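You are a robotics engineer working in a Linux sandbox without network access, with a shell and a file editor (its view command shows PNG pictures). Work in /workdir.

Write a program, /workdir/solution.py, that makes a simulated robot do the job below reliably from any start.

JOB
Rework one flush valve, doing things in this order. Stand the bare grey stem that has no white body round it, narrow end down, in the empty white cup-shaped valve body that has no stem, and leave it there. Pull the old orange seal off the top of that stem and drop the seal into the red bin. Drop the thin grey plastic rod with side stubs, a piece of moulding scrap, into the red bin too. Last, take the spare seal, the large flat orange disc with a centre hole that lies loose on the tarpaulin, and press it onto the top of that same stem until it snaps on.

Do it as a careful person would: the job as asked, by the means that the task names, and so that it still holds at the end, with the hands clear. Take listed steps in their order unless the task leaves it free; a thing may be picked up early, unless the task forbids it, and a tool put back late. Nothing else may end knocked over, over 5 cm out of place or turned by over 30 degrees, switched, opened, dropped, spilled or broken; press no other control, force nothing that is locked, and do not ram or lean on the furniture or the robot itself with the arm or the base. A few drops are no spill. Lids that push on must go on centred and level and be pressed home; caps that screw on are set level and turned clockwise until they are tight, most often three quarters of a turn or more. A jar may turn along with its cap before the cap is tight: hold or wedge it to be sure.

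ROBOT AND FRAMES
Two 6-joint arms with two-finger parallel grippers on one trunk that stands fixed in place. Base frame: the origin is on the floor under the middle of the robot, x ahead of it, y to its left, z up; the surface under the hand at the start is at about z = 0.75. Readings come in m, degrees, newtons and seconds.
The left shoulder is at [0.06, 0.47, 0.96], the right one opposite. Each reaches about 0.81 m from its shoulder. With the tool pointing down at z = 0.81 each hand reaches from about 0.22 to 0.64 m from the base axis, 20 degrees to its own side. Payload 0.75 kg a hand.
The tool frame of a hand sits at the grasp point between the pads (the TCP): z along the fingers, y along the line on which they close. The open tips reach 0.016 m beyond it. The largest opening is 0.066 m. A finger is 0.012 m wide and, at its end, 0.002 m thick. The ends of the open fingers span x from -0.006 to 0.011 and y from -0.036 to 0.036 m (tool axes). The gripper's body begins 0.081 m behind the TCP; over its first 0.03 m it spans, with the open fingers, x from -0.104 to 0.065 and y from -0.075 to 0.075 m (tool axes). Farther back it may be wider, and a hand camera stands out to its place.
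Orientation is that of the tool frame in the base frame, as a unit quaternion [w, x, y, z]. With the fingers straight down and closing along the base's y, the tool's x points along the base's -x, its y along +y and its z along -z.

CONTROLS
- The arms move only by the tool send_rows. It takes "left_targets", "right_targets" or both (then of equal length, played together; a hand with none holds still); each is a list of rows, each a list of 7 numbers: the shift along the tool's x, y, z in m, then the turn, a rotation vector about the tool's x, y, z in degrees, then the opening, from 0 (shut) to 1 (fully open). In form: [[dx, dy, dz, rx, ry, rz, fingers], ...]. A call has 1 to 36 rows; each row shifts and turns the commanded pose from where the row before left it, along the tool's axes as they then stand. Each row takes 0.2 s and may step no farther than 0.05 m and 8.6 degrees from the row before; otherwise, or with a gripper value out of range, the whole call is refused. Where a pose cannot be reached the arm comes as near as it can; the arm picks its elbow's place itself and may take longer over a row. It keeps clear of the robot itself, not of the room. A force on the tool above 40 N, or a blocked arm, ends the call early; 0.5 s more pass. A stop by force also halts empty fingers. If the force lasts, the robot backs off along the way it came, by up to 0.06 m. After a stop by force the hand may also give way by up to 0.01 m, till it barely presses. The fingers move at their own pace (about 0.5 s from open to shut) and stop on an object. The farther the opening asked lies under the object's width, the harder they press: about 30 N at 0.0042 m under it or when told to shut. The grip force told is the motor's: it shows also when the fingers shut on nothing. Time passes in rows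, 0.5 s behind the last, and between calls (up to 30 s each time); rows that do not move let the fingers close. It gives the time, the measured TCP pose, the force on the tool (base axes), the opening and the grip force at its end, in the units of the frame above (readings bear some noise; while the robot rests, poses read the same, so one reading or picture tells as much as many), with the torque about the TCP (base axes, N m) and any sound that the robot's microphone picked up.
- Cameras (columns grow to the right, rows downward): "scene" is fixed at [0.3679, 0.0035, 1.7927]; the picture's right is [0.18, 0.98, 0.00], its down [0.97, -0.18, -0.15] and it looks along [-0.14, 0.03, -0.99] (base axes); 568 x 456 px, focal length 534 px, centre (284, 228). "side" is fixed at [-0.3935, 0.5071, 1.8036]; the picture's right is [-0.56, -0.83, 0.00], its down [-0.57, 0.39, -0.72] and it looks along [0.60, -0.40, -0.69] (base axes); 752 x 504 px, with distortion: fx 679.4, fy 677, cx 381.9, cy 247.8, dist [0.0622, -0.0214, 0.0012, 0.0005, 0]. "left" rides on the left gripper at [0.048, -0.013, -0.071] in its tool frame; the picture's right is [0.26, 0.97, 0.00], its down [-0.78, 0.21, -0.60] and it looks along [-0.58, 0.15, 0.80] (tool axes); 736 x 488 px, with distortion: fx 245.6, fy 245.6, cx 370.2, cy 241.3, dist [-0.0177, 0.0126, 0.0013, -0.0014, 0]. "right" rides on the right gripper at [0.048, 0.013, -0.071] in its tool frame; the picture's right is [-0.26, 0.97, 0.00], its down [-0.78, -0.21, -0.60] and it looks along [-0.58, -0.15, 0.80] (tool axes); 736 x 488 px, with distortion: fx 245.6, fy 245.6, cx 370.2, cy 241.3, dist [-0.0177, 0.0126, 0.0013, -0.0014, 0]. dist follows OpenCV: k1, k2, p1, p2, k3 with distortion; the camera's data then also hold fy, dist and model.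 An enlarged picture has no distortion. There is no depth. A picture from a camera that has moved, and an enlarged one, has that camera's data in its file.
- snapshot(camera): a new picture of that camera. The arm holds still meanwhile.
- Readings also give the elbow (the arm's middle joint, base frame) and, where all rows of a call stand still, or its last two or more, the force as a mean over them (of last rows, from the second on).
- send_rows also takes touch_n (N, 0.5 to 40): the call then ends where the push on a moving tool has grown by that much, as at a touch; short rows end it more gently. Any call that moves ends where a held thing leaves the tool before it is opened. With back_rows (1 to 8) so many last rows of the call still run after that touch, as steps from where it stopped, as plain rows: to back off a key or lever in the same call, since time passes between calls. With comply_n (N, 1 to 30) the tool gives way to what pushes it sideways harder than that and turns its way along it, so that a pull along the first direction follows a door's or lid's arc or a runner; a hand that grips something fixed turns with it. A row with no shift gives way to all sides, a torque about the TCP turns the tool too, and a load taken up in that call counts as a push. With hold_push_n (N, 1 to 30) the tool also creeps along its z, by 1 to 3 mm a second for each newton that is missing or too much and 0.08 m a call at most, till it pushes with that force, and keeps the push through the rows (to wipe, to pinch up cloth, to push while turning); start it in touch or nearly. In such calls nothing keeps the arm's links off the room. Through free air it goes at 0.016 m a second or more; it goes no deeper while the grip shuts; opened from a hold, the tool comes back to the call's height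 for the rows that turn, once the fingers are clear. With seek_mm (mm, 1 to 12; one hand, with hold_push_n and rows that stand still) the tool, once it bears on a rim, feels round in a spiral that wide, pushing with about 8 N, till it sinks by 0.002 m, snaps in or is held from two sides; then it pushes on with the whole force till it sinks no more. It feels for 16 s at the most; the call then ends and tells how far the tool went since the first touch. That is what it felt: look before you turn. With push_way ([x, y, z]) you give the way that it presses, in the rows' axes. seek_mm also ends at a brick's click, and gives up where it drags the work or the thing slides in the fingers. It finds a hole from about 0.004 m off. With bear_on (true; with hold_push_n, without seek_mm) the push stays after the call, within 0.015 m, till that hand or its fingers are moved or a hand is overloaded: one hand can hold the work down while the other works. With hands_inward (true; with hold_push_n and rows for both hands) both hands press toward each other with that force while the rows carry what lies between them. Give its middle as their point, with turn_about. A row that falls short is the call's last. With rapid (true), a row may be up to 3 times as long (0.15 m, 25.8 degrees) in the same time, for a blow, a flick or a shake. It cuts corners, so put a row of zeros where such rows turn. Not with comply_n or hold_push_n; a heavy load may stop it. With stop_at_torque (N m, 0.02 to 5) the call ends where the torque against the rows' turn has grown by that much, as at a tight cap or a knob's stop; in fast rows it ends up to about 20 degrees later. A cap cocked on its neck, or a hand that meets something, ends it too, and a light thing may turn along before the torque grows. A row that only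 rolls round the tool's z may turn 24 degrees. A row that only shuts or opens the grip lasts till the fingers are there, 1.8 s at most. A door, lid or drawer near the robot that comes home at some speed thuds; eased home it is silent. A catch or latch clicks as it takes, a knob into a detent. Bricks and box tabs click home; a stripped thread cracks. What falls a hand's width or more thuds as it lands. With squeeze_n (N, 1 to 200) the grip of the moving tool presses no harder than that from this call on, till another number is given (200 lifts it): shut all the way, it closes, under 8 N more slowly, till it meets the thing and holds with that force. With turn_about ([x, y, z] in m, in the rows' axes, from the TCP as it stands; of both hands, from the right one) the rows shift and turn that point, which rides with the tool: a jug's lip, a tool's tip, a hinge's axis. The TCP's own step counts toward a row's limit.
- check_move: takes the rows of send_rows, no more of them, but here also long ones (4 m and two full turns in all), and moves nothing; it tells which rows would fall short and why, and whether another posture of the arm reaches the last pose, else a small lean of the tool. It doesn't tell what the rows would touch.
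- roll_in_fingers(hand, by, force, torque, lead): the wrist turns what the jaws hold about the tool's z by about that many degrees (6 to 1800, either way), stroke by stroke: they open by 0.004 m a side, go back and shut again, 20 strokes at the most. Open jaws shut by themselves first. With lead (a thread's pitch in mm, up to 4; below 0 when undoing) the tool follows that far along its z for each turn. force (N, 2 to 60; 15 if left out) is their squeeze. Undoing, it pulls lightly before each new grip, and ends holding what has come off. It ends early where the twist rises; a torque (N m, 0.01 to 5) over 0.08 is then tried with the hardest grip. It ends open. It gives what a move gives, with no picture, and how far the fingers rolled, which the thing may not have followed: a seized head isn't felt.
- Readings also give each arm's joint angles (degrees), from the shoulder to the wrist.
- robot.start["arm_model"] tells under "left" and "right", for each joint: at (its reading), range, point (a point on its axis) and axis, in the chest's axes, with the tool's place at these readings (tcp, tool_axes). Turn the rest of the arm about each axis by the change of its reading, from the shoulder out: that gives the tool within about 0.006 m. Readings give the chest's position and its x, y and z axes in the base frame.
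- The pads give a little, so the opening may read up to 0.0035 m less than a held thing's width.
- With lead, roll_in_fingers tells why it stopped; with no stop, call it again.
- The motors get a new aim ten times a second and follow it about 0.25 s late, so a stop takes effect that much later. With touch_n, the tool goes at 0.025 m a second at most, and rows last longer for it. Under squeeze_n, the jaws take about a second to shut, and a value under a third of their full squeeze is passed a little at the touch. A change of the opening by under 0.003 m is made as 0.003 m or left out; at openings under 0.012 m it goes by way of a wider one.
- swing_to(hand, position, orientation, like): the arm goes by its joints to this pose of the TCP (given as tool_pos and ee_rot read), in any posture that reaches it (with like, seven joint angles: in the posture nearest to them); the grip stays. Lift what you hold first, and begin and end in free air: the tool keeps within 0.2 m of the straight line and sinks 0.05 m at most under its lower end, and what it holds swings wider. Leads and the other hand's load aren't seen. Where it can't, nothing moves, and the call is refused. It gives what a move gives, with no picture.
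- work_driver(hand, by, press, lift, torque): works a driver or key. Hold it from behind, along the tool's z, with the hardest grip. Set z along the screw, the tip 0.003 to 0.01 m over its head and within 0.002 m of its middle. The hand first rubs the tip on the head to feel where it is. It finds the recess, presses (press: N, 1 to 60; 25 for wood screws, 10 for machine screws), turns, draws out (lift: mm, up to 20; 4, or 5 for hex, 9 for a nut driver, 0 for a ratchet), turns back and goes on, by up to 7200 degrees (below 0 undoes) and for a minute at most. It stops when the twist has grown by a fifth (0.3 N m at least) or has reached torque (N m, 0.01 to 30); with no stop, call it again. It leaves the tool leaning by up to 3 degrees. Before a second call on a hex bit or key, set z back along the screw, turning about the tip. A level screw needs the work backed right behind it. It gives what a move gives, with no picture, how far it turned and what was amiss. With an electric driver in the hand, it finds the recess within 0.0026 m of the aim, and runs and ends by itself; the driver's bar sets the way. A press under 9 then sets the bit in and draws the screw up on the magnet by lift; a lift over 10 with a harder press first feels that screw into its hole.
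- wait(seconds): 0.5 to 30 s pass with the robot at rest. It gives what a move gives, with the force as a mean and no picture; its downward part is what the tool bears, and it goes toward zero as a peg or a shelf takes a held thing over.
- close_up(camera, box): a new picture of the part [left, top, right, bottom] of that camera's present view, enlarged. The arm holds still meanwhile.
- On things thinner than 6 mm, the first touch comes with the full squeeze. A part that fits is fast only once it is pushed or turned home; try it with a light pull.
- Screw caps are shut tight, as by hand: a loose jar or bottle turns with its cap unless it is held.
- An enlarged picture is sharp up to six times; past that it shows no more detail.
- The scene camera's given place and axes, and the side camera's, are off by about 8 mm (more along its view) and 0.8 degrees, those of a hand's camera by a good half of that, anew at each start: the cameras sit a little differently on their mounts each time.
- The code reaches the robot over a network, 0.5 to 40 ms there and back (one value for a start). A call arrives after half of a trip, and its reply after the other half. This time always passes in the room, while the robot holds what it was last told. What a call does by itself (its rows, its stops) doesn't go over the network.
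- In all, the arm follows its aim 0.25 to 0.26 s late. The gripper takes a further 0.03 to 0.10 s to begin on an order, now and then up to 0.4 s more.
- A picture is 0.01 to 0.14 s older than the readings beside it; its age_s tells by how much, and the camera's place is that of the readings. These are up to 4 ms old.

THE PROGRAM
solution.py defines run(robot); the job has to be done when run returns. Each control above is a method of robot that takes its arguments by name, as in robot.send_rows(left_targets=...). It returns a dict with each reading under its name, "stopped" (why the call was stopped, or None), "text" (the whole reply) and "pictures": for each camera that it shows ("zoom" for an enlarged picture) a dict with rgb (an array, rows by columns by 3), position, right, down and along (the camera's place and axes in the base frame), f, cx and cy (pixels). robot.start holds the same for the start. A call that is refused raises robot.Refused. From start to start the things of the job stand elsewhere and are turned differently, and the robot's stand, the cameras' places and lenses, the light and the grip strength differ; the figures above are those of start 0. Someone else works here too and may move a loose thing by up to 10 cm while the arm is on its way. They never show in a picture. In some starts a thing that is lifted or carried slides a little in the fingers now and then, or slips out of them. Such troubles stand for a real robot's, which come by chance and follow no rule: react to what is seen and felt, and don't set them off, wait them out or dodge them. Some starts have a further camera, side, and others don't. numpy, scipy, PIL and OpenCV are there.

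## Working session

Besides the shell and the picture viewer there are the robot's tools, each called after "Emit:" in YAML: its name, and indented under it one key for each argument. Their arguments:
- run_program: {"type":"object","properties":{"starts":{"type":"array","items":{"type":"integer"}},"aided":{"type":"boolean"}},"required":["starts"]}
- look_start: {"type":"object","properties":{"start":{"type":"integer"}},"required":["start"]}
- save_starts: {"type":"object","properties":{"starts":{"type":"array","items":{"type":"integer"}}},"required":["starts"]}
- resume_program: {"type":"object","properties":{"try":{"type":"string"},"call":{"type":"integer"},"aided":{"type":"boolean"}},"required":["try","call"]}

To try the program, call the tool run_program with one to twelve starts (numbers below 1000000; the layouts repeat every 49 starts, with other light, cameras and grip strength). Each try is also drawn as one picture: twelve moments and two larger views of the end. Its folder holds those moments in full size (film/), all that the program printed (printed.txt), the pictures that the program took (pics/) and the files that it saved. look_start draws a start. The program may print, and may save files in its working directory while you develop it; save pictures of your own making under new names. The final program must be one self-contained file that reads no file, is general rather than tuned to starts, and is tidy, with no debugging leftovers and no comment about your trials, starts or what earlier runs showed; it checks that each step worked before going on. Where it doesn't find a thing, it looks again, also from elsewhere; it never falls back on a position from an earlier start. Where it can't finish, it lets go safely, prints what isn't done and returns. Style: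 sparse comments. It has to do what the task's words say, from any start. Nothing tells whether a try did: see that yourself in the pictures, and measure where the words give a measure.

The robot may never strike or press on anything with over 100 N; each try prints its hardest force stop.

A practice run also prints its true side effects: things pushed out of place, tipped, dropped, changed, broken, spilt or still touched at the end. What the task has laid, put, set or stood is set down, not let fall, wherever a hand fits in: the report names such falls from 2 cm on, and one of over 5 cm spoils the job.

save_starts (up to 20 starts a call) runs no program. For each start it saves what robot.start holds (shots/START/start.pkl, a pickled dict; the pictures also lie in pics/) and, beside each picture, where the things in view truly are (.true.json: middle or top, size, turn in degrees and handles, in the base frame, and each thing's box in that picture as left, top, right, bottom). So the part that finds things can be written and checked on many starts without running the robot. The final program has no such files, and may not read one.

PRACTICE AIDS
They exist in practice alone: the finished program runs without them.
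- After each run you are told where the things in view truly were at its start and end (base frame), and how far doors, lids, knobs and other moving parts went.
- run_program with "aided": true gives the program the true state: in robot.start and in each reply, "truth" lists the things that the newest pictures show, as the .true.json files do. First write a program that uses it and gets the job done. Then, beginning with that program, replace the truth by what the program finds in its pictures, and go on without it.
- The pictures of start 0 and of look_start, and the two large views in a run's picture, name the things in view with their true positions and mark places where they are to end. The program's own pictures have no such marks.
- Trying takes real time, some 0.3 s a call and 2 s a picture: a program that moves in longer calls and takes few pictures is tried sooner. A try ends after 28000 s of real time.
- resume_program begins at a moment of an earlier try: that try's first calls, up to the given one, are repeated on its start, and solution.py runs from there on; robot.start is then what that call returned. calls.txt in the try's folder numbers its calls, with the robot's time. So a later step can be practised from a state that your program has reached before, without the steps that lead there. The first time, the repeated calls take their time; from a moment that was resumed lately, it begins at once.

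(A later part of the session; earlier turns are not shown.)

Emit:
run_program:
  starts: [1204,1245,1249,1250,1251,1252,1253,1255,1256,1257,1258,1259]

```text
start 1204: the program ran to its end; ended at 384 s after 437 calls; force stops 0; side effects: none; picture: runs/078_start1204/film.png
truly, at the start (base frame, m): pull-out valve stem middle [0.43, 0.08, 0.869], turned -90.0 degrees; take-apart flush valve middle [0.35, 0.22, 0.809], turned -90.0 degrees; orange seal middle [0.43, 0.08, 0.985], turned -90.0 degrees; reject bin middle [0.32, -0.17, 0.812], turned 0.0 degrees; plastic sprue middle [0.274, 0.083, 0.753], turned 44.0 degrees; rubber washer middle [0.527, -0.113, 0.79], turned 25.0 degrees; rubber washer middle [0.507, -0.136, 0.778], turned 122.0 degrees; rubber washer middle [0.538, -0.105, 0.789], turned 144.0 degrees; rubber washer middle [0.514, -0.142, 0.778], turned 87.0 degrees; rubber washer middle [0.521, -0.152, 0.779], turned 82.0 degrees; rubber washer middle [0.527, -0.161, 0.779], turned -179.0 degrees; rubber washer middle [0.536, -0.173, 0.778], turned -121.0 degrees; rubber washer middle [0.589, -0.134, 0.806], turned -51.0 degrees; rubber washer middle [0.562, -0.139, 0.774], turned -118.0 degrees; rubber washer middle [0.548, -0.183, 0.776], turned -64.0 degrees; rubber washer middle [0.562, -0.101, 0.753], turned -99.0 degrees
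truly, at the end (base frame, m): pull-out valve stem middle [0.347, 0.227, 0.869], turned -85.0 degrees; take-apart flush valve middle [0.346, 0.227, 0.809], turned -96.0 degrees; orange seal middle [0.312, -0.116, 0.756], turned -111.0 degrees; reject bin middle [0.32, -0.17, 0.812], turned 0.0 degrees; plastic sprue middle [0.31, -0.126, 0.761], turned 114.0 degrees; spare seal middle [0.347, 0.227, 0.985], turned -145.0 degrees; finished flush valve middle [0.428, 0.627, 0.809], turned -170.0 degrees; valve stem middle [0.423, 0.621, 0.807], slid to 0.0015 (shut 0.0, open -0.032); rubber washer middle [0.43, 0.744, 0.87], turned -111.0 degrees; valve base middle [0.433, 0.742, 0.872], turned -111.0 degrees; valve base middle [0.547, -0.347, 0.784], turned 131.0 degrees
truly, parts that move: valve stem slides from 0 (shut) to -32 (open) mm: 1.5 at the start, 0.4 to 1.5 on the way, 1.5 at the end
Done.
Done.

start 1245: the program ran to its end; ended at 311 s after 324 calls; force stops 0; side effects: none; picture: runs/078_start1245/film.png
truly, at the start (base frame, m): pull-out valve stem middle [0.48, 0.03, 0.869], turned -90.0 degrees; take-apart flush valve middle [0.4, 0.17, 0.809], turned -90.0 degrees; orange seal middle [0.48, 0.03, 0.985], turned -90.0 degrees; reject bin middle [0.37, -0.22, 0.812], turned 0.0 degrees; plastic sprue middle [0.378, 0.019, 0.753], turned -91.0 degrees; spare seal middle [0.55, 0.15, 0.752], turned -90.0 degrees; rubber washer middle [0.557, -0.186, 0.778], turned 122.0 degrees; rubber washer middle [0.577, -0.163, 0.79], turned 25.0 degrees; rubber washer middle [0.564, -0.192, 0.778], turned 87.0 degrees; rubber washer middle [0.588, -0.155, 0.789], turned 144.0 degrees
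truly, at the end (base frame, m): pull-out valve stem middle [0.398, 0.174, 0.869], turned -85.0 degrees; take-apart flush valve middle [0.399, 0.174, 0.809], turned -90.0 degrees; orange seal middle [0.386, -0.215, 0.756], turned -110.0 degrees; reject bin middle [0.37, -0.22, 0.812], turned 0.0 degrees; plastic sprue middle [0.424, -0.205, 0.757], turned -52.0 degrees; spare seal middle [0.398, 0.174, 0.985], turned -53.0 degrees; finished flush valve middle [0.478, 0.577, 0.809], turned -170.0 degrees; valve stem middle [0.473, 0.571, 0.807], slid to 0.0015 (shut 0.0, open -0.032); valve base middle [0.532, 0.647, 0.837], turned -170.0 degrees; valve stem middle [0.398, 0.735, 0.827], slid to -0.0023 (shut 0.0, open -0.032); finished flush valve middle [0.408, 0.73, 0.832], turned -111.0 degrees
truly, parts that move: valve stem slides from 0 (shut) to -32 (open) mm: 1.5 at the start, -2.3 to 1.5 on the way, -2.3 at the end
Done.
Done.

start 1249: the program ran to its end; ended at 467 s after 537 calls; force stops 0; side effects: none; picture: runs/078_start1249/film.png
truly, at the start (base frame, m): pull-out valve stem middle [0.48, 0.13, 0.869], turned -90.0 degrees; take-apart flush valve middle [0.4, 0.27, 0.809], turned -90.0 degrees; orange seal middle [0.48, 0.13, 0.985], turned -90.0 degrees; reject bin middle [0.37, -0.12, 0.812], turned 0.0 degrees; plastic sprue middle [0.407, 0.113, 0.753], turned 97.0 degrees; spare seal middle [0.55, 0.25, 0.752], turned -90.0 degrees; rubber washer middle [0.557, -0.086, 0.778], turned 122.0 degrees; rubber washer middle [0.577, -0.063, 0.79], turned 25.0 degrees; rubber washer middle [0.564, -0.092, 0.778], turned 87.0 degrees; rubber washer middle [0.588, -0.055, 0.789], turned 144.0 degrees; rubber washer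 middle [0.571, -0.102, 0.779], turned 82.0 degrees; rubber washer middle [0.577, -0.111, 0.779], turned -179.0 degrees; rubber washer middle [0.586, -0.123, 0.778], turned -121.0 degrees
truly, at the end (base frame, m): pull-out valve stem middle [0.404, 0.273, 0.869], turned -81.0 degrees; take-apart flush valve middle [0.404, 0.272, 0.809], turned -92.0 degrees; orange seal middle [0.356, -0.091, 0.756], turned -96.0 degrees; reject bin middle [0.37, -0.12, 0.812], turned 0.0 degrees; plastic sprue middle [0.323, -0.115, 0.757], turned -37.0 degrees; spare seal middle [0.404, 0.273, 0.985], turned -37.0 degrees; finished flush valve middle [0.478, 0.677, 0.809], turned -170.0 degrees; valve stem middle [0.473, 0.671, 0.807], slid to 0.0015 (shut 0.0, open -0.032)
truly, parts that move: valve stem slides from 0 (shut) to -32 (open) mm: 1.5 at the start, 0.4 to 1.5 on the way, 1.5 at the end
Done.
Done.

start 1250: the program ran to its end; ended at 505 s after 580 calls; force stops 0; side effects: none; picture: runs/078_start1250/film.png
truly, at the start (base frame, m): pull-out valve stem middle [0.43, 0.08, 0.869], turned -90.0 degrees; take-apart flush valve middle [0.35, 0.22, 0.809], turned -90.0 degrees; orange seal middle [0.43, 0.08, 0.985], turned -90.0 degrees; reject bin middle [0.32, -0.17, 0.812], turned 0.0 degrees; plastic sprue middle [0.234, 0.07, 0.753], turned 121.0 degrees; spare seal middle [0.5, 0.2, 0.752], turned -90.0 degrees; rubber washer middle [0.527, -0.113, 0.79], turned 25.0 degrees; rubber washer middle [0.507, -0.136, 0.778], turned 122.0 degrees; rubber washer middle [0.514, -0.142, 0.778], turned 87.0 degrees; rubber washer middle [0.538, -0.104, 0.789], turned 144.0 degrees; rubber washer middle [0.521, -0.152, 0.779],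 turned 82.0 degrees; rubber washer middle [0.527, -0.16, 0.779], turned -179.0 degrees; rubber washer middle [0.536, -0.173, 0.778], turned -121.0 degrees; rubber washer middle [0.589, -0.134, 0.806], turned -51.0 degrees; rubber washer middle [0.548, -0.183, 0.776], turned -64.0 degrees; rubber washer middle [0.562, -0.139, 0.774], turned -118.0 degrees
truly, at the end (base frame, m): pull-out valve stem middle [0.35, 0.235, 0.869], turned -86.0 degrees; take-apart flush valve middle [0.35, 0.234, 0.809], turned -97.0 degrees; orange seal middle [0.312, -0.121, 0.756], turned -109.0 degrees; reject bin middle [0.32, -0.17, 0.812], turned 0.0 degrees; plastic sprue middle [0.35, -0.087, 0.757], turned 129.0 degrees; spare seal middle [0.35, 0.235, 0.985], turned -144.0 degrees; finished flush valve middle [0.428, 0.627, 0.809], turned -170.0 degrees; valve stem middle [0.423, 0.621, 0.807], slid to 0.0015 (shut 0.0, open -0.032); rubber washer middle [0.43, 0.744, 0.87], turned -111.0 degrees; valve base middle [0.433, 0.743, 0.872], turned -111.0 degrees; valve base middle [0.482, 0.698, 0.837], turned -170.0 degrees; valve base middle [0.547, -0.347, 0.784], turned 131.0 degrees
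truly, parts that move: valve stem slides from 0 (shut) to -32 (open) mm: 1.5 at the start, 0.4 to 1.5 on the way, 1.5 at the end
Trouble: the sprue had to be raked into the open first.
Done.
Done.

start 1251: the program ran to its end; ended at 539 s after 658 calls; force stops 0; side effects: none; picture: runs/078_start1251/film.png
truly, at the start (base frame, m): pull-out valve stem middle [0.43, 0.13, 0.869], turned -90.0 degrees; take-apart flush valve middle [0.35, 0.27, 0.809], turned -90.0 degrees; orange seal middle [0.43, 0.13, 0.985], turned -90.0 degrees; reject bin middle [0.32, -0.12, 0.812], turned 0.0 degrees; plastic sprue middle [0.315, 0.133, 0.753], turned -31.0 degrees; rubber washer middle [0.507, -0.086, 0.778], turned 122.0 degrees; rubber washer middle [0.527, -0.063, 0.79], turned 25.0 degrees; rubber washer middle [0.514, -0.092, 0.778], turned 87.0 degrees; rubber washer middle [0.538, -0.054, 0.789], turned 144.0 degrees; rubber washer middle [0.521, -0.102, 0.779], turned 82.0 degrees; rubber washer middle [0.527, -0.11, 0.779], turned -179.0 degrees; rubber washer middle [0.536, -0.123, 0.778], turned -121.0 degrees; spare seal middle [0.5, 0.25, 0.752], turned -90.0 degrees; rubber washer middle [0.589, -0.084, 0.806], turned -51.0 degrees; rubber washer middle [0.548, -0.133, 0.776], turned -64.0 degrees; rubber washer middle [0.562, -0.089, 0.774], turned -118.0 degrees
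truly, at the end (base frame, m): pull-out valve stem middle [0.351, 0.271, 0.869], turned -79.0 degrees; take-apart flush valve middle [0.35, 0.271, 0.809], turned -90.0 degrees; orange seal middle [0.293, -0.112, 0.756], turned -104.0 degrees; reject bin middle [0.32, -0.12, 0.812], turned 0.0 degrees; plastic sprue middle [0.304, -0.153, 0.76], turned -60.0 degrees; spare seal middle [0.351, 0.271, 0.985], turned -141.0 degrees; finished flush valve middle [0.428, 0.677, 0.809], turned -170.0 degrees; valve stem middle [0.423, 0.671, 0.807], slid to 0.0015 (shut 0.0, open -0.032)
truly, parts that move: valve stem slides from 0 (shut) to -32 (open) mm: 1.5 at the start, 0.4 to 1.5 on the way, 1.5 at the end
Done.
Done.

start 1252: the program ran to its end; ended at 533 s after 610 calls; force stops 0; side effects: none; picture: runs/078_start1252/film.png
truly, at the start (base frame, m): pull-out valve stem middle [0.53, 0.08, 0.869], turned -90.0 degrees; take-apart flush valve middle [0.45, 0.22, 0.809], turned -90.0 degrees; orange seal middle [0.53, 0.08, 0.985], turned -90.0 degrees; reject bin middle [0.42, -0.17, 0.812], turned 0.0 degrees; plastic sprue middle [0.3, 0.031, 0.753], turned 150.0 degrees
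truly, at the end (base frame, m): pull-out valve stem middle [0.458, 0.224, 0.869], turned -82.0 degrees; take-apart flush valve middle [0.458, 0.225, 0.809], turned -93.0 degrees; orange seal middle [0.442, -0.17, 0.756], turned -101.0 degrees; reject bin middle [0.42, -0.17, 0.812], turned 0.0 degrees; plastic sprue middle [0.458, -0.139, 0.757], turned -39.0 degrees; spare seal middle [0.458, 0.224, 0.985], turned -118.0 degrees; finished flush valve middle [0.528, 0.627, 0.809], turned -170.0 degrees; valve stem middle [0.523, 0.621, 0.807], slid to 0.0015 (shut 0.0, open -0.032)
truly, parts that move: valve stem slides from 0 (shut) to -32 (open) mm: 1.5 at the start, 0.4 to 1.5 on the way, 1.5 at the end
Done.
Done.

start 1253: the program ran to its end; ended at 372 s after 407 calls; force stops 0; side effects: none; picture: runs/078_start1253/film.png
truly, at the start (base frame, m): pull-out valve stem middle [0.43, 0.08, 0.869], turned -90.0 degrees; take-apart flush valve middle [0.35, 0.22, 0.809], turned -90.0 degrees; orange seal middle [0.43, 0.08, 0.985], turned -90.0 degrees; reject bin middle [0.32, -0.17, 0.812], turned 0.0 degrees; plastic sprue middle [0.274, 0.083, 0.753], turned 44.0 degrees; rubber washer middle [0.527, -0.113, 0.79], turned 25.0 degrees; rubber washer middle [0.507, -0.136, 0.778], turned 122.0 degrees; rubber washer middle [0.538, -0.104, 0.789], turned 144.0 degrees; rubber washer middle [0.514, -0.142, 0.778], turned 87.0 degrees; rubber washer middle [0.521, -0.152, 0.779], turned 82.0 degrees; rubber washer middle [0.527, -0.16, 0.779], turned -179.0 degrees; rubber washer middle [0.536, -0.173, 0.778], turned -121.0 degrees; rubber washer middle [0.589, -0.134, 0.806], turned -51.0 degrees; rubber washer middle [0.562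, -0.139, 0.774], turned -118.0 degrees; rubber washer middle [0.548, -0.183, 0.776], turned -64.0 degrees; rubber washer middle [0.562, -0.101, 0.753], turned -99.0 degrees
truly, at the end (base frame, m): pull-out valve stem middle [0.348, 0.234, 0.869], turned -82.0 degrees; take-apart flush valve middle [0.348, 0.234, 0.809], turned -93.0 degrees; orange seal middle [0.293, -0.144, 0.756], turned -109.0 degrees; reject bin middle [0.32, -0.17, 0.813], turned 0.0 degrees; plastic sprue middle [0.286, -0.142, 0.761], turned 119.0 degrees; spare seal middle [0.348, 0.234, 0.985], turned -160.0 degrees; finished flush valve middle [0.428, 0.627, 0.809], turned -170.0 degrees; valve stem middle [0.423, 0.621, 0.807], slid to 0.0015 (shut 0.0, open -0.032); rubber washer middle [0.43, 0.744, 0.87], turned -111.0 degrees; valve base middle [0.433, 0.743, 0.872], turned -111.0 degrees; valve base middle [0.482, 0.698, 0.837], turned -170.0 degrees; valve base middle [0.547, -0.347, 0.784], turned 131.0 degrees
truly, parts that move: valve stem slides from 0 (shut) to -32 (open) mm: 1.5 at the start, 0.4 to 1.5 on the way, 1.5 at the end
Done.
Done.

start 1255: the program ran to its end; ended at 413 s after 461 calls; force stops 0; side effects: none; picture: runs/078_start1255/film.png
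truly, at the start (base frame, m): pull-out valve stem middle [0.43, 0.08, 0.869], turned -90.0 degrees; take-apart flush valve middle [0.35, 0.22, 0.809], turned -90.0 degrees; orange seal middle [0.43, 0.08, 0.985], turned -90.0 degrees; reject bin middle [0.32, -0.17, 0.812], turned 0.0 degrees; plastic sprue middle [0.294, 0.121, 0.753], turned -129.0 degrees; rubber washer middle [0.527, -0.113, 0.79], turned 25.0 degrees; rubber washer middle [0.507, -0.136, 0.778], turned 122.0 degrees; rubber washer middle [0.538, -0.105, 0.789], turned 144.0 degrees; rubber washer middle [0.514, -0.142, 0.778], turned 87.0 degrees; rubber washer middle [0.521, -0.152, 0.779], turned 82.0 degrees; rubber washer middle [0.527, -0.161, 0.779], turned -179.0 degrees; spare seal middle [0.5, 0.2, 0.752], turned -90.0 degrees; rubber washer middle [0.536, -0.173, 0.778], turned -121.0 degrees; rubber washer middle [0.589, -0.134, 0.806], turned -51.0 degrees; rubber washer middle [0.562, -0.139, 0.774], turned -118.0 degrees; rubber washer middle [0.548, -0.183, 0.776], turned -64.0 degrees
truly, at the end (base frame, m): pull-out valve stem middle [0.348, 0.22, 0.869], turned -85.0 degrees; take-apart flush valve middle [0.348, 0.219, 0.809], turned -96.0 degrees; orange seal middle [0.305, -0.135, 0.756], turned -111.0 degrees; reject bin middle [0.32, -0.17, 0.812], turned 0.0 degrees; plastic sprue middle [0.254, -0.18, 0.757], turned -67.0 degrees; spare seal middle [0.348, 0.22, 0.985], turned -138.0 degrees; finished flush valve middle [0.428, 0.627, 0.809], turned -170.0 degrees; valve stem middle [0.423, 0.621, 0.807], slid to 0.0015 (shut 0.0, open -0.032); rubber washer middle [0.43, 0.744, 0.87], turned -111.0 degrees; valve base middle [0.433, 0.742, 0.872], turned -111.0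 degrees; valve base middle [0.547, -0.347, 0.784], turned 131.0 degrees; valve base middle [0.482, 0.697, 0.837], turned -170.0 degrees; rubber washer middle [0.48, 0.694, 0.836], turned -170.0 degrees
truly, parts that move: valve stem slides from 0 (shut) to -32 (open) mm: 1.5 at the start, 0.4 to 1.5 on the way, 1.5 at the end
Done.
Done.

start 1256: the program ran to its end; ended at 379 s after 428 calls; force stops 0; side effects: none; picture: runs/078_start1256/film.png
truly, at the start (base frame, m): pull-out valve stem middle [0.43, 0.08, 0.869], turned -90.0 degrees; take-apart flush valve middle [0.35, 0.22, 0.809], turned -90.0 degrees; orange seal middle [0.43, 0.08, 0.985], turned -90.0 degrees; reject bin middle [0.32, -0.17, 0.812], turned 0.0 degrees; plastic sprue middle [0.321, 0.11, 0.753], turned -112.0 degrees; rubber washer middle [0.527, -0.113, 0.79], turned 25.0 degrees; rubber washer middle [0.507, -0.136, 0.778], turned 122.0 degrees; rubber washer middle [0.538, -0.105, 0.789], turned 144.0 degrees; rubber washer middle [0.514, -0.142, 0.778], turned 87.0 degrees; rubber washer middle [0.521, -0.152, 0.779], turned 82.0 degrees; rubber washer middle [0.527, -0.161, 0.779], turned -179.0 degrees; rubber washer middle [0.536, -0.173, 0.778], turned -121.0 degrees; rubber washer middle [0.589, -0.134, 0.806], turned -51.0 degrees; spare seal middle [0.5, 0.2, 0.752], turned -90.0 degrees; rubber washer middle [0.562, -0.139, 0.774], turned -118.0 degrees; rubber washer middle [0.548, -0.183, 0.776], turned -64.0 degrees
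truly, at the end (base frame, m): pull-out valve stem middle [0.35, 0.222, 0.869], turned -83.0 degrees; take-apart flush valve middle [0.35, 0.221, 0.809], turned -94.0 degrees; orange seal middle [0.312, -0.145, 0.756], turned -106.0 degrees; reject bin middle [0.32, -0.17, 0.812], turned 0.0 degrees; plastic sprue middle [0.337, -0.165, 0.76], turned -63.0 degrees; spare seal middle [0.35, 0.222, 0.985], turned -140.0 degrees; finished flush valve middle [0.428, 0.627, 0.809], turned -170.0 degrees; valve stem middle [0.423, 0.621, 0.807], slid to 0.0015 (shut 0.0, open -0.032); rubber washer middle [0.43, 0.744, 0.87], turned -111.0 degrees; valve base middle [0.433, 0.742, 0.872], turned -111.0 degrees; valve base middle [0.482, 0.697, 0.837], turned -170.0 degrees; valve base middle [0.547, -0.347, 0.784], turned 131.0 degrees
truly, parts that move: valve stem slides from 0 (shut) to -32 (open) mm: 1.5 at the start, 0.4 to 1.5 on the way, 1.5 at the end
Done.
Done.

start 1257: the program ran to its end; ended at 377 s after 439 calls; force stops 0; side effects: none; picture: runs/078_start1257/film.png
truly, at the start (base frame, m): pull-out valve stem middle [0.48, 0.08, 0.869], turned -90.0 degrees; take-apart flush valve middle [0.4, 0.22, 0.809], turned -90.0 degrees; orange seal middle [0.48, 0.08, 0.985], turned -90.0 degrees; reject bin middle [0.37, -0.17, 0.812], turned 0.0 degrees; plastic sprue middle [0.336, 0.035, 0.753], turned 103.0 degrees; spare seal middle [0.55, 0.2, 0.752], turned -90.0 degrees; rubber washer middle [0.557, -0.136, 0.778], turned 122.0 degrees; rubber washer middle [0.577, -0.113, 0.79], turned 25.0 degrees; rubber washer middle [0.564, -0.142, 0.778], turned 87.0 degrees; rubber washer middle [0.571, -0.152, 0.779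], turned 82.0 degrees; rubber washer middle [0.588, -0.105, 0.789], turned 144.0 degrees; rubber washer middle [0.577, -0.161, 0.779], turned -179.0 degrees
truly, at the end (base frame, m): pull-out valve stem middle [0.395, 0.221, 0.869], turned -84.0 degrees; take-apart flush valve middle [0.395, 0.222, 0.809], turned -96.0 degrees; orange seal middle [0.371, -0.139, 0.756], turned -107.0 degrees; reject bin middle [0.37, -0.17, 0.813], turned 0.0 degrees; plastic sprue middle [0.354, -0.117, 0.761], turned 115.0 degrees; spare seal middle [0.395, 0.221, 0.985], turned -45.0 degrees; finished flush valve middle [0.478, 0.627, 0.809], turned -170.0 degrees; valve stem middle [0.473, 0.621, 0.807], slid to 0.0015 (shut 0.0, open -0.032); rubber washer middle [0.48, 0.744, 0.87], turned -111.0 degrees; valve base middle [0.483, 0.742, 0.872], turned -111.0 degrees
truly, parts that move: valve stem slides from 0 (shut) to -32 (open) mm: 1.5 at the start, 0.4 to 1.5 on the way, 1.5 at the end
Done.
Done.

start 1258: the program ran to its end; ended at 384 s after 443 calls; force stops 0; side effects: none; picture: runs/078_start1258/film.png
truly, at the start (base frame, m): pull-out valve stem middle [0.43, 0.08, 0.869], turned -90.0 degrees; take-apart flush valve middle [0.35, 0.22, 0.809], turned -90.0 degrees; orange seal middle [0.43, 0.08, 0.985], turned -90.0 degrees; reject bin middle [0.32, -0.17, 0.812], turned 0.0 degrees; plastic sprue middle [0.331, 0.094, 0.753], turned -70.0 degrees; rubber washer middle [0.527, -0.113, 0.79], turned 25.0 degrees; rubber washer middle [0.507, -0.136, 0.778], turned 122.0 degrees; rubber washer middle [0.538, -0.105, 0.789], turned 144.0 degrees; rubber washer middle [0.514, -0.142, 0.778], turned 87.0 degrees; rubber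 washer middle [0.521, -0.152, 0.779], turned 82.0 degrees; rubber washer middle [0.527, -0.161, 0.779], turned -179.0 degrees; rubber washer middle [0.536, -0.173, 0.778], turned -121.0 degrees; rubber washer middle [0.589, -0.134, 0.806], turned -51.0 degrees; rubber washer middle [0.562, -0.139, 0.774], turned -118.0 degrees; rubber washer middle [0.548, -0.183, 0.776], turned -64.0 degrees; rubber washer middle [0.562, -0.101, 0.753], turned -99.0 degrees
truly, at the end (base frame, m): pull-out valve stem middle [0.353, 0.224, 0.869], turned -84.0 degrees; take-apart flush valve middle [0.352, 0.223, 0.809], turned -95.0 degrees; orange seal middle [0.316, -0.144, 0.756], turned -108.0 degrees; reject bin middle [0.32, -0.17, 0.812], turned 0.0 degrees; plastic sprue middle [0.313, -0.148, 0.761], turned -66.0 degrees; spare seal middle [0.353, 0.224, 0.985], turned -175.0 degrees; finished flush valve middle [0.428, 0.627, 0.809], turned -170.0 degrees; valve stem middle [0.423, 0.621, 0.807], slid to 0.0015 (shut 0.0, open -0.032); rubber washer middle [0.43, 0.744, 0.87], turned -111.0 degrees; valve base middle [0.433, 0.742, 0.872], turned -111.0 degrees; valve base middle [0.482, 0.697, 0.837], turned -170.0 degrees; rubber washer middle [0.48, 0.694, 0.836], turned -170.0 degrees; valve base middle [0.547, -0.347, 0.784], turned 131.0 degrees
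truly, parts that move: valve stem slides from 0 (shut) to -32 (open) mm: 1.5 at the start, 0.4 to 1.5 on the way, 1.5 at the end
Done.
Done.

start 1259: the program ran to its end; ended at 450 s after 523 calls; force stops 0; side effects: none; picture: runs/078_start1259/film.png
truly, at the start (base frame, m): pull-out valve stem middle [0.43, 0.08, 0.869], turned -90.0 degrees; take-apart flush valve middle [0.35, 0.22, 0.809], turned -90.0 degrees; orange seal middle [0.43, 0.08, 0.985], turned -90.0 degrees; reject bin middle [0.32, -0.17, 0.812], turned 0.0 degrees; plastic sprue middle [0.256, 0.123, 0.753], turned -89.0 degrees; spare seal middle [0.5, 0.2, 0.752], turned -90.0 degrees; rubber washer middle [0.527, -0.113, 0.79], turned 25.0 degrees; rubber washer middle [0.507, -0.136, 0.778], turned 122.0 degrees; rubber washer middle [0.538, -0.104, 0.789], turned 144.0 degrees; rubber washer middle [0.514, -0.142, 0.778], turned 87.0 degrees; rubber washer middle [0.521, -0.152, 0.779], turned 82.0 degrees; rubber washer middle [0.527, -0.16, 0.779], turned -179.0 degrees; rubber washer middle [0.536, -0.173, 0.778], turned -121.0 degrees; rubber washer middle [0.589, -0.134, 0.806], turned -51.0 degrees; rubber washer middle [0.562, -0.139, 0.774], turned -118.0 degrees; rubber washer middle [0.548, -0.183, 0.776], turned -64.0 degrees
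truly, at the end (base frame, m): pull-out valve stem middle [0.346, 0.219, 0.869], turned -87.0 degrees; take-apart flush valve middle [0.347, 0.218, 0.809], turned -95.0 degrees; orange seal middle [0.316, -0.102, 0.756], turned -110.0 degrees; reject bin middle [0.32, -0.17, 0.812], turned 0.0 degrees; plastic sprue middle [0.288, -0.135, 0.757], turned -50.0 degrees; spare seal middle [0.346, 0.219, 0.985], turned -100.0 degrees; finished flush valve middle [0.428, 0.627, 0.809], turned -170.0 degrees; valve stem middle [0.423, 0.621, 0.807], slid to 0.0015 (shut 0.0, open -0.032); rubber washer middle [0.43, 0.744, 0.87], turned -111.0 degrees; valve base middle [0.433, 0.743, 0.872], turned -111.0 degrees; valve base middle [0.482, 0.698, 0.837], turned -170.0 degrees; rubber washer middle [0.48, 0.695, 0.836], turned -170.0 degrees; valve base middle [0.547, -0.347, 0.784], turned 131.0 degrees
truly, parts that move: valve stem slides from 0 (shut) to -32 (open) mm: 1.5 at the start, 0.4 to 1.5 on the way, 1.5 at the end
Trouble: the stem is not where it was.
Done.
Done.
```

```bash
cd /workdir && python3 tools/land2.py 078 2>&1 | cut -c1-200 | tail -30; grep -n "Trouble\|== step" runs/078_start1259/trace.txt | cut -c1-160; cat tv.sh
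```

```text
078_start1204 prior [ 2.9 -0.1  1.5] [-3.4  2.1  1.9]
078_start1245 prior [ 3.1 -1.1 -0.4] [-1.3 -0.8  0.9]
078_start1249 prior [ 4.6 -0.5  1.4] [-0.8 -2.7  2.6]
078_start1250 prior [ 5.  -0.3  2.8] [1.  2.  1.4]
078_start1251 prior [ 5.  -0.3  0.2] [ 0.7 -4.   1.5]
078_start1252 prior [ 3.2 -0.3 -0.4] [-0.8 -4.6  1.4]
078_start1253 prior [3.3 0.2 0.3] [-3.2  1.3  0.6]
078_start1255 prior [ 1.9 -0.1 -1.3] [-4.   0.4  0.2]
078_start1256 prior [ 4.3 -1.  -0. ] [-5.7  4.5  1.5]
078_start1257 prior [ 3.1 -0.8 -0.9] [-2.7  0.6  1.4]
078_start1258 prior [ 3.1 -1.6  0.9] [-4.   2.8  1.5]
078_start1259 prior [ 3.2 -1.6  0.6] [ 1.7 -3.4  1.8]
sunk [ 1.8 -0.5] [1.2 0.4] [-0.1  0.7] [-0.1  0.8] [0.3 1.1] [ 0.1 -0.8] [0.9 0.1] [ 0.6 -0. ] [ 2.8 -0.2] [ 2.4 -0.2] [0.8 0.2] [0.5 0.3]
1204 0 [ 1.  -0.3] est [ 0.7 -0.6] | 1249 0 [ 1.3 -0.6] est [-0.9 -1.3] | 1249 1 [1.4 1.6] est [1.3 0.9] | 1250 0 [1.  0.1] est [-0.5 -1.3] | 1250 1 [1.  0.2] est [ 1.2 -0.4] | 1250 2 [0.2 0.6] est [0
72:Trouble: the stem is not where it was.
#!/bin/bash
# ./tv.sh run t0 t1 [grep -v pattern]
awk -v a=$2 -v b=$3 '$1+0>0{t=$1+0} t>=a && t<=b' /workdir/runs/$1/trace.txt | grep -v "${4:-nudge\|ease\|vantage}" | sed 's/ *truth/  truth/; s/ old\[[^]]*\]\/[0-9]*//; s/ rod\[.*//; s/; the commanded pose.*//; s/  */ /g' | cut -c1-150
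```

```bash
cd /workdir && sed -n 50,90p runs/078_start1259/trace.txt | cut -c1-190
```

```text
  96.5 L locate SEAL [0.3433 0.2122 0.985 ] d [ 0.5  0.1 -0.2] n [-0.2 -0.1] fit 0.91
  98.2 L track [0.3416 0.2117 1.0122] err [ 0.4 -1.  -0.3] off [ 0.4  2.8 -6.7] F [ 0.4 -1.   6.4]
  98.2 L locate SEAL [0.3435 0.2123 0.9851] d [0.2 0.1 0.1] n [ 0.1 -0.1] fit 0.93
 101.2 L track [0.345  0.2128 0.9935] err [ 0.8  0.5 -0.3] off [-0.7  2.3 -5.1] F [-0.2 -2.4  5.7]
 102.7 L fingers 0 0.0558 [0.3461 0.2133 0.993 ] F [ 4.6 -6.7 13.2] G 33.0
 108.4 L bear at [ 0.9 -1.6  0.1] free 4 F [ 6.2 -6.7 13. ] off [-2.1  1.6 -6.2]
 108.4 L locate SEAL [0.3529 0.1919 0.9851] d [ 0.5  0.4 -0.1] n [-0.2  0.6] fit 0.92
 109.2 L ease [0.3545 0.193  0.9931] F [-3.   4.2 -2. ]
 110.5 L fingers 1 0.0657 [0.3536 0.1941 0.9936] F [-6.   6.9 -4.8] G 0.1
 110.5 L locate SEAL [0.3537 0.1903 0.9852] d [ 2.2 -3.3 -0.5] n [0. 0.] fit 0.97
 111.3 L track [0.3547 0.1906 0.9936] err [-0.4  0.3  0.7] off [-0.4 -0.3 -2.2] F [-8.5 10.6 -5.9]
 111.3 L locate SEAL [0.353  0.1904 0.9849] d [-0.6  0.2 -0.3] n [0. 0.] fit 0.99
 114.3 L track [0.353  0.1904 1.0022] err [ 0.   0.1 -0.4] off [0.2 0.1 2.3] F [ 0.   0.1 -1.1]
 114.3 L locate SEAL [0.3531 0.1906 0.9848] d [ 0.1  0.2 -0.1] n [0. 0.] fit 1.00
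 118.1 L track [0.3488 0.1891 1.0364] err [ 0.2 -0.  -0.5] off [-2.1  1.  11.2] F [ 1.8 -0.8 -8.2]
 118.1 L let go
 121.6 L locate SEAL [0.3541 0.1908 0.9859] d [ 2.7 -2.3  0.8] n [0.6 0.1] fit 0.93
 121.6 L locate CUP [0.3553 0.1904 0.8687] d [ 1.1 -0.3 -0.3] n [0. 0.] fit 0.54
 127.1 R swing [0.2928 0.0547 0.9747] [66.1, 21.4, 0.0, 113.8, 0.0, -36.5, -0.1]
 128.0 R locate SEAL_FROM_BELOW [0.4149 0.1936 0.9918] d [60.7  2.8  5.9] n [2.7 0.2] fit 0.51
 132.7 R track [0.3679 0.1058 0.9688] err [ 0.6 -1.   0.3] off [ 2.9  2.1 10.8] F [ -9.5 -14.2   2.3]
 132.7 R locate SEAL_FROM_BELOW [0.3947 0.1779 0.9856] d [-20.2 -15.7  -6.2] n [ 4.4 -2.7] fit 0.61
Trouble: the stem is not where it was.
 132.7 L ease [0.3473 0.1946 1.0708] F [ 0.5 -1.1 -2.7]
 134.5 L fingers 1 0.0657 [0.3473 0.1946 1.0711] F [ 1.4 -2.  -1.5] G 0.2
 134.5 R ease [0.3691 0.1056 0.9699] F [ -8.3 -12.9   2.8]
 135.8 R fingers 1 0.066 [0.3693 0.1057 0.9701] F [ -7.4 -11.4   2.1] G 0.0
 144.8 R swing [ 0.2617 -0.0991  1.0809] [61.3, -5.7, 0.0, 97.0, 0.3, 61.0, -0.6]
 147.5 L recovered at call 166 load None
 149.4 L glance bin[ 0.3208 -0.1404  0.75  ]
 149.4 L glance spare[0.5043 0.2249 0.752 ] sprue[0.2612 0.15   0.753 ]
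 153.6 L locate SEAL [0.3545 0.1906 0.9858] d [ 0.4 -0.2 -0.1] n [-0.1 -0. ] fit 0.93
 153.6 L locate CUP [0.3555 0.1909 0.8691] d [1.  0.4 0.3] n [0. 0.] fit 0.54
 159.4 R swing [0.294  0.0539 0.9744] [65.8, 21.4, 0.0, 113.8, -0.8, -36.5, 0.7]
 160.3 R locate SEAL_FROM_BELOW [0.3983 0.1724 0.9841] d [ 43.8 -18.2  -1.7] n [0.  0.2] fit 0.84
 163.6 R track [0.352  0.0842 0.9611] err [-0.9  0.3  0.1] off [3.3 2.3 9. ] F [ -8.1 -11.9   2.5]
 163.6 R locate SEAL_FROM_BELOW [0.3977 0.174  0.9847] d [-0.7  1.7  0.6] n [ 0.1 -0.4] fit 0.85
 165.8 R track [0.3631 0.108  0.9542] err [ 0.1 -0.1  0.8] off [ 2.9  2.3 10.1] F [ -9.4 -13.7   2.5]
 165.8 R locate SEAL_FROM_BELOW [0.3948 0.1751 0.9847] d [-2.8  1.   0. ] n [0.1 0. ] fit 0.82
 168.1 R track [0.372  0.1311 0.9467] err [ 0.1  0.2 -0.2] off [-0.5  4.4 10.6] F [ -8.  -15.9   3.3]
 168.1 R locate SEAL_FROM_BELOW [0.3922 0.1759 0.9852] d [-2.7  0.8  0.5] n [0.3 0.1] fit 0.70
```

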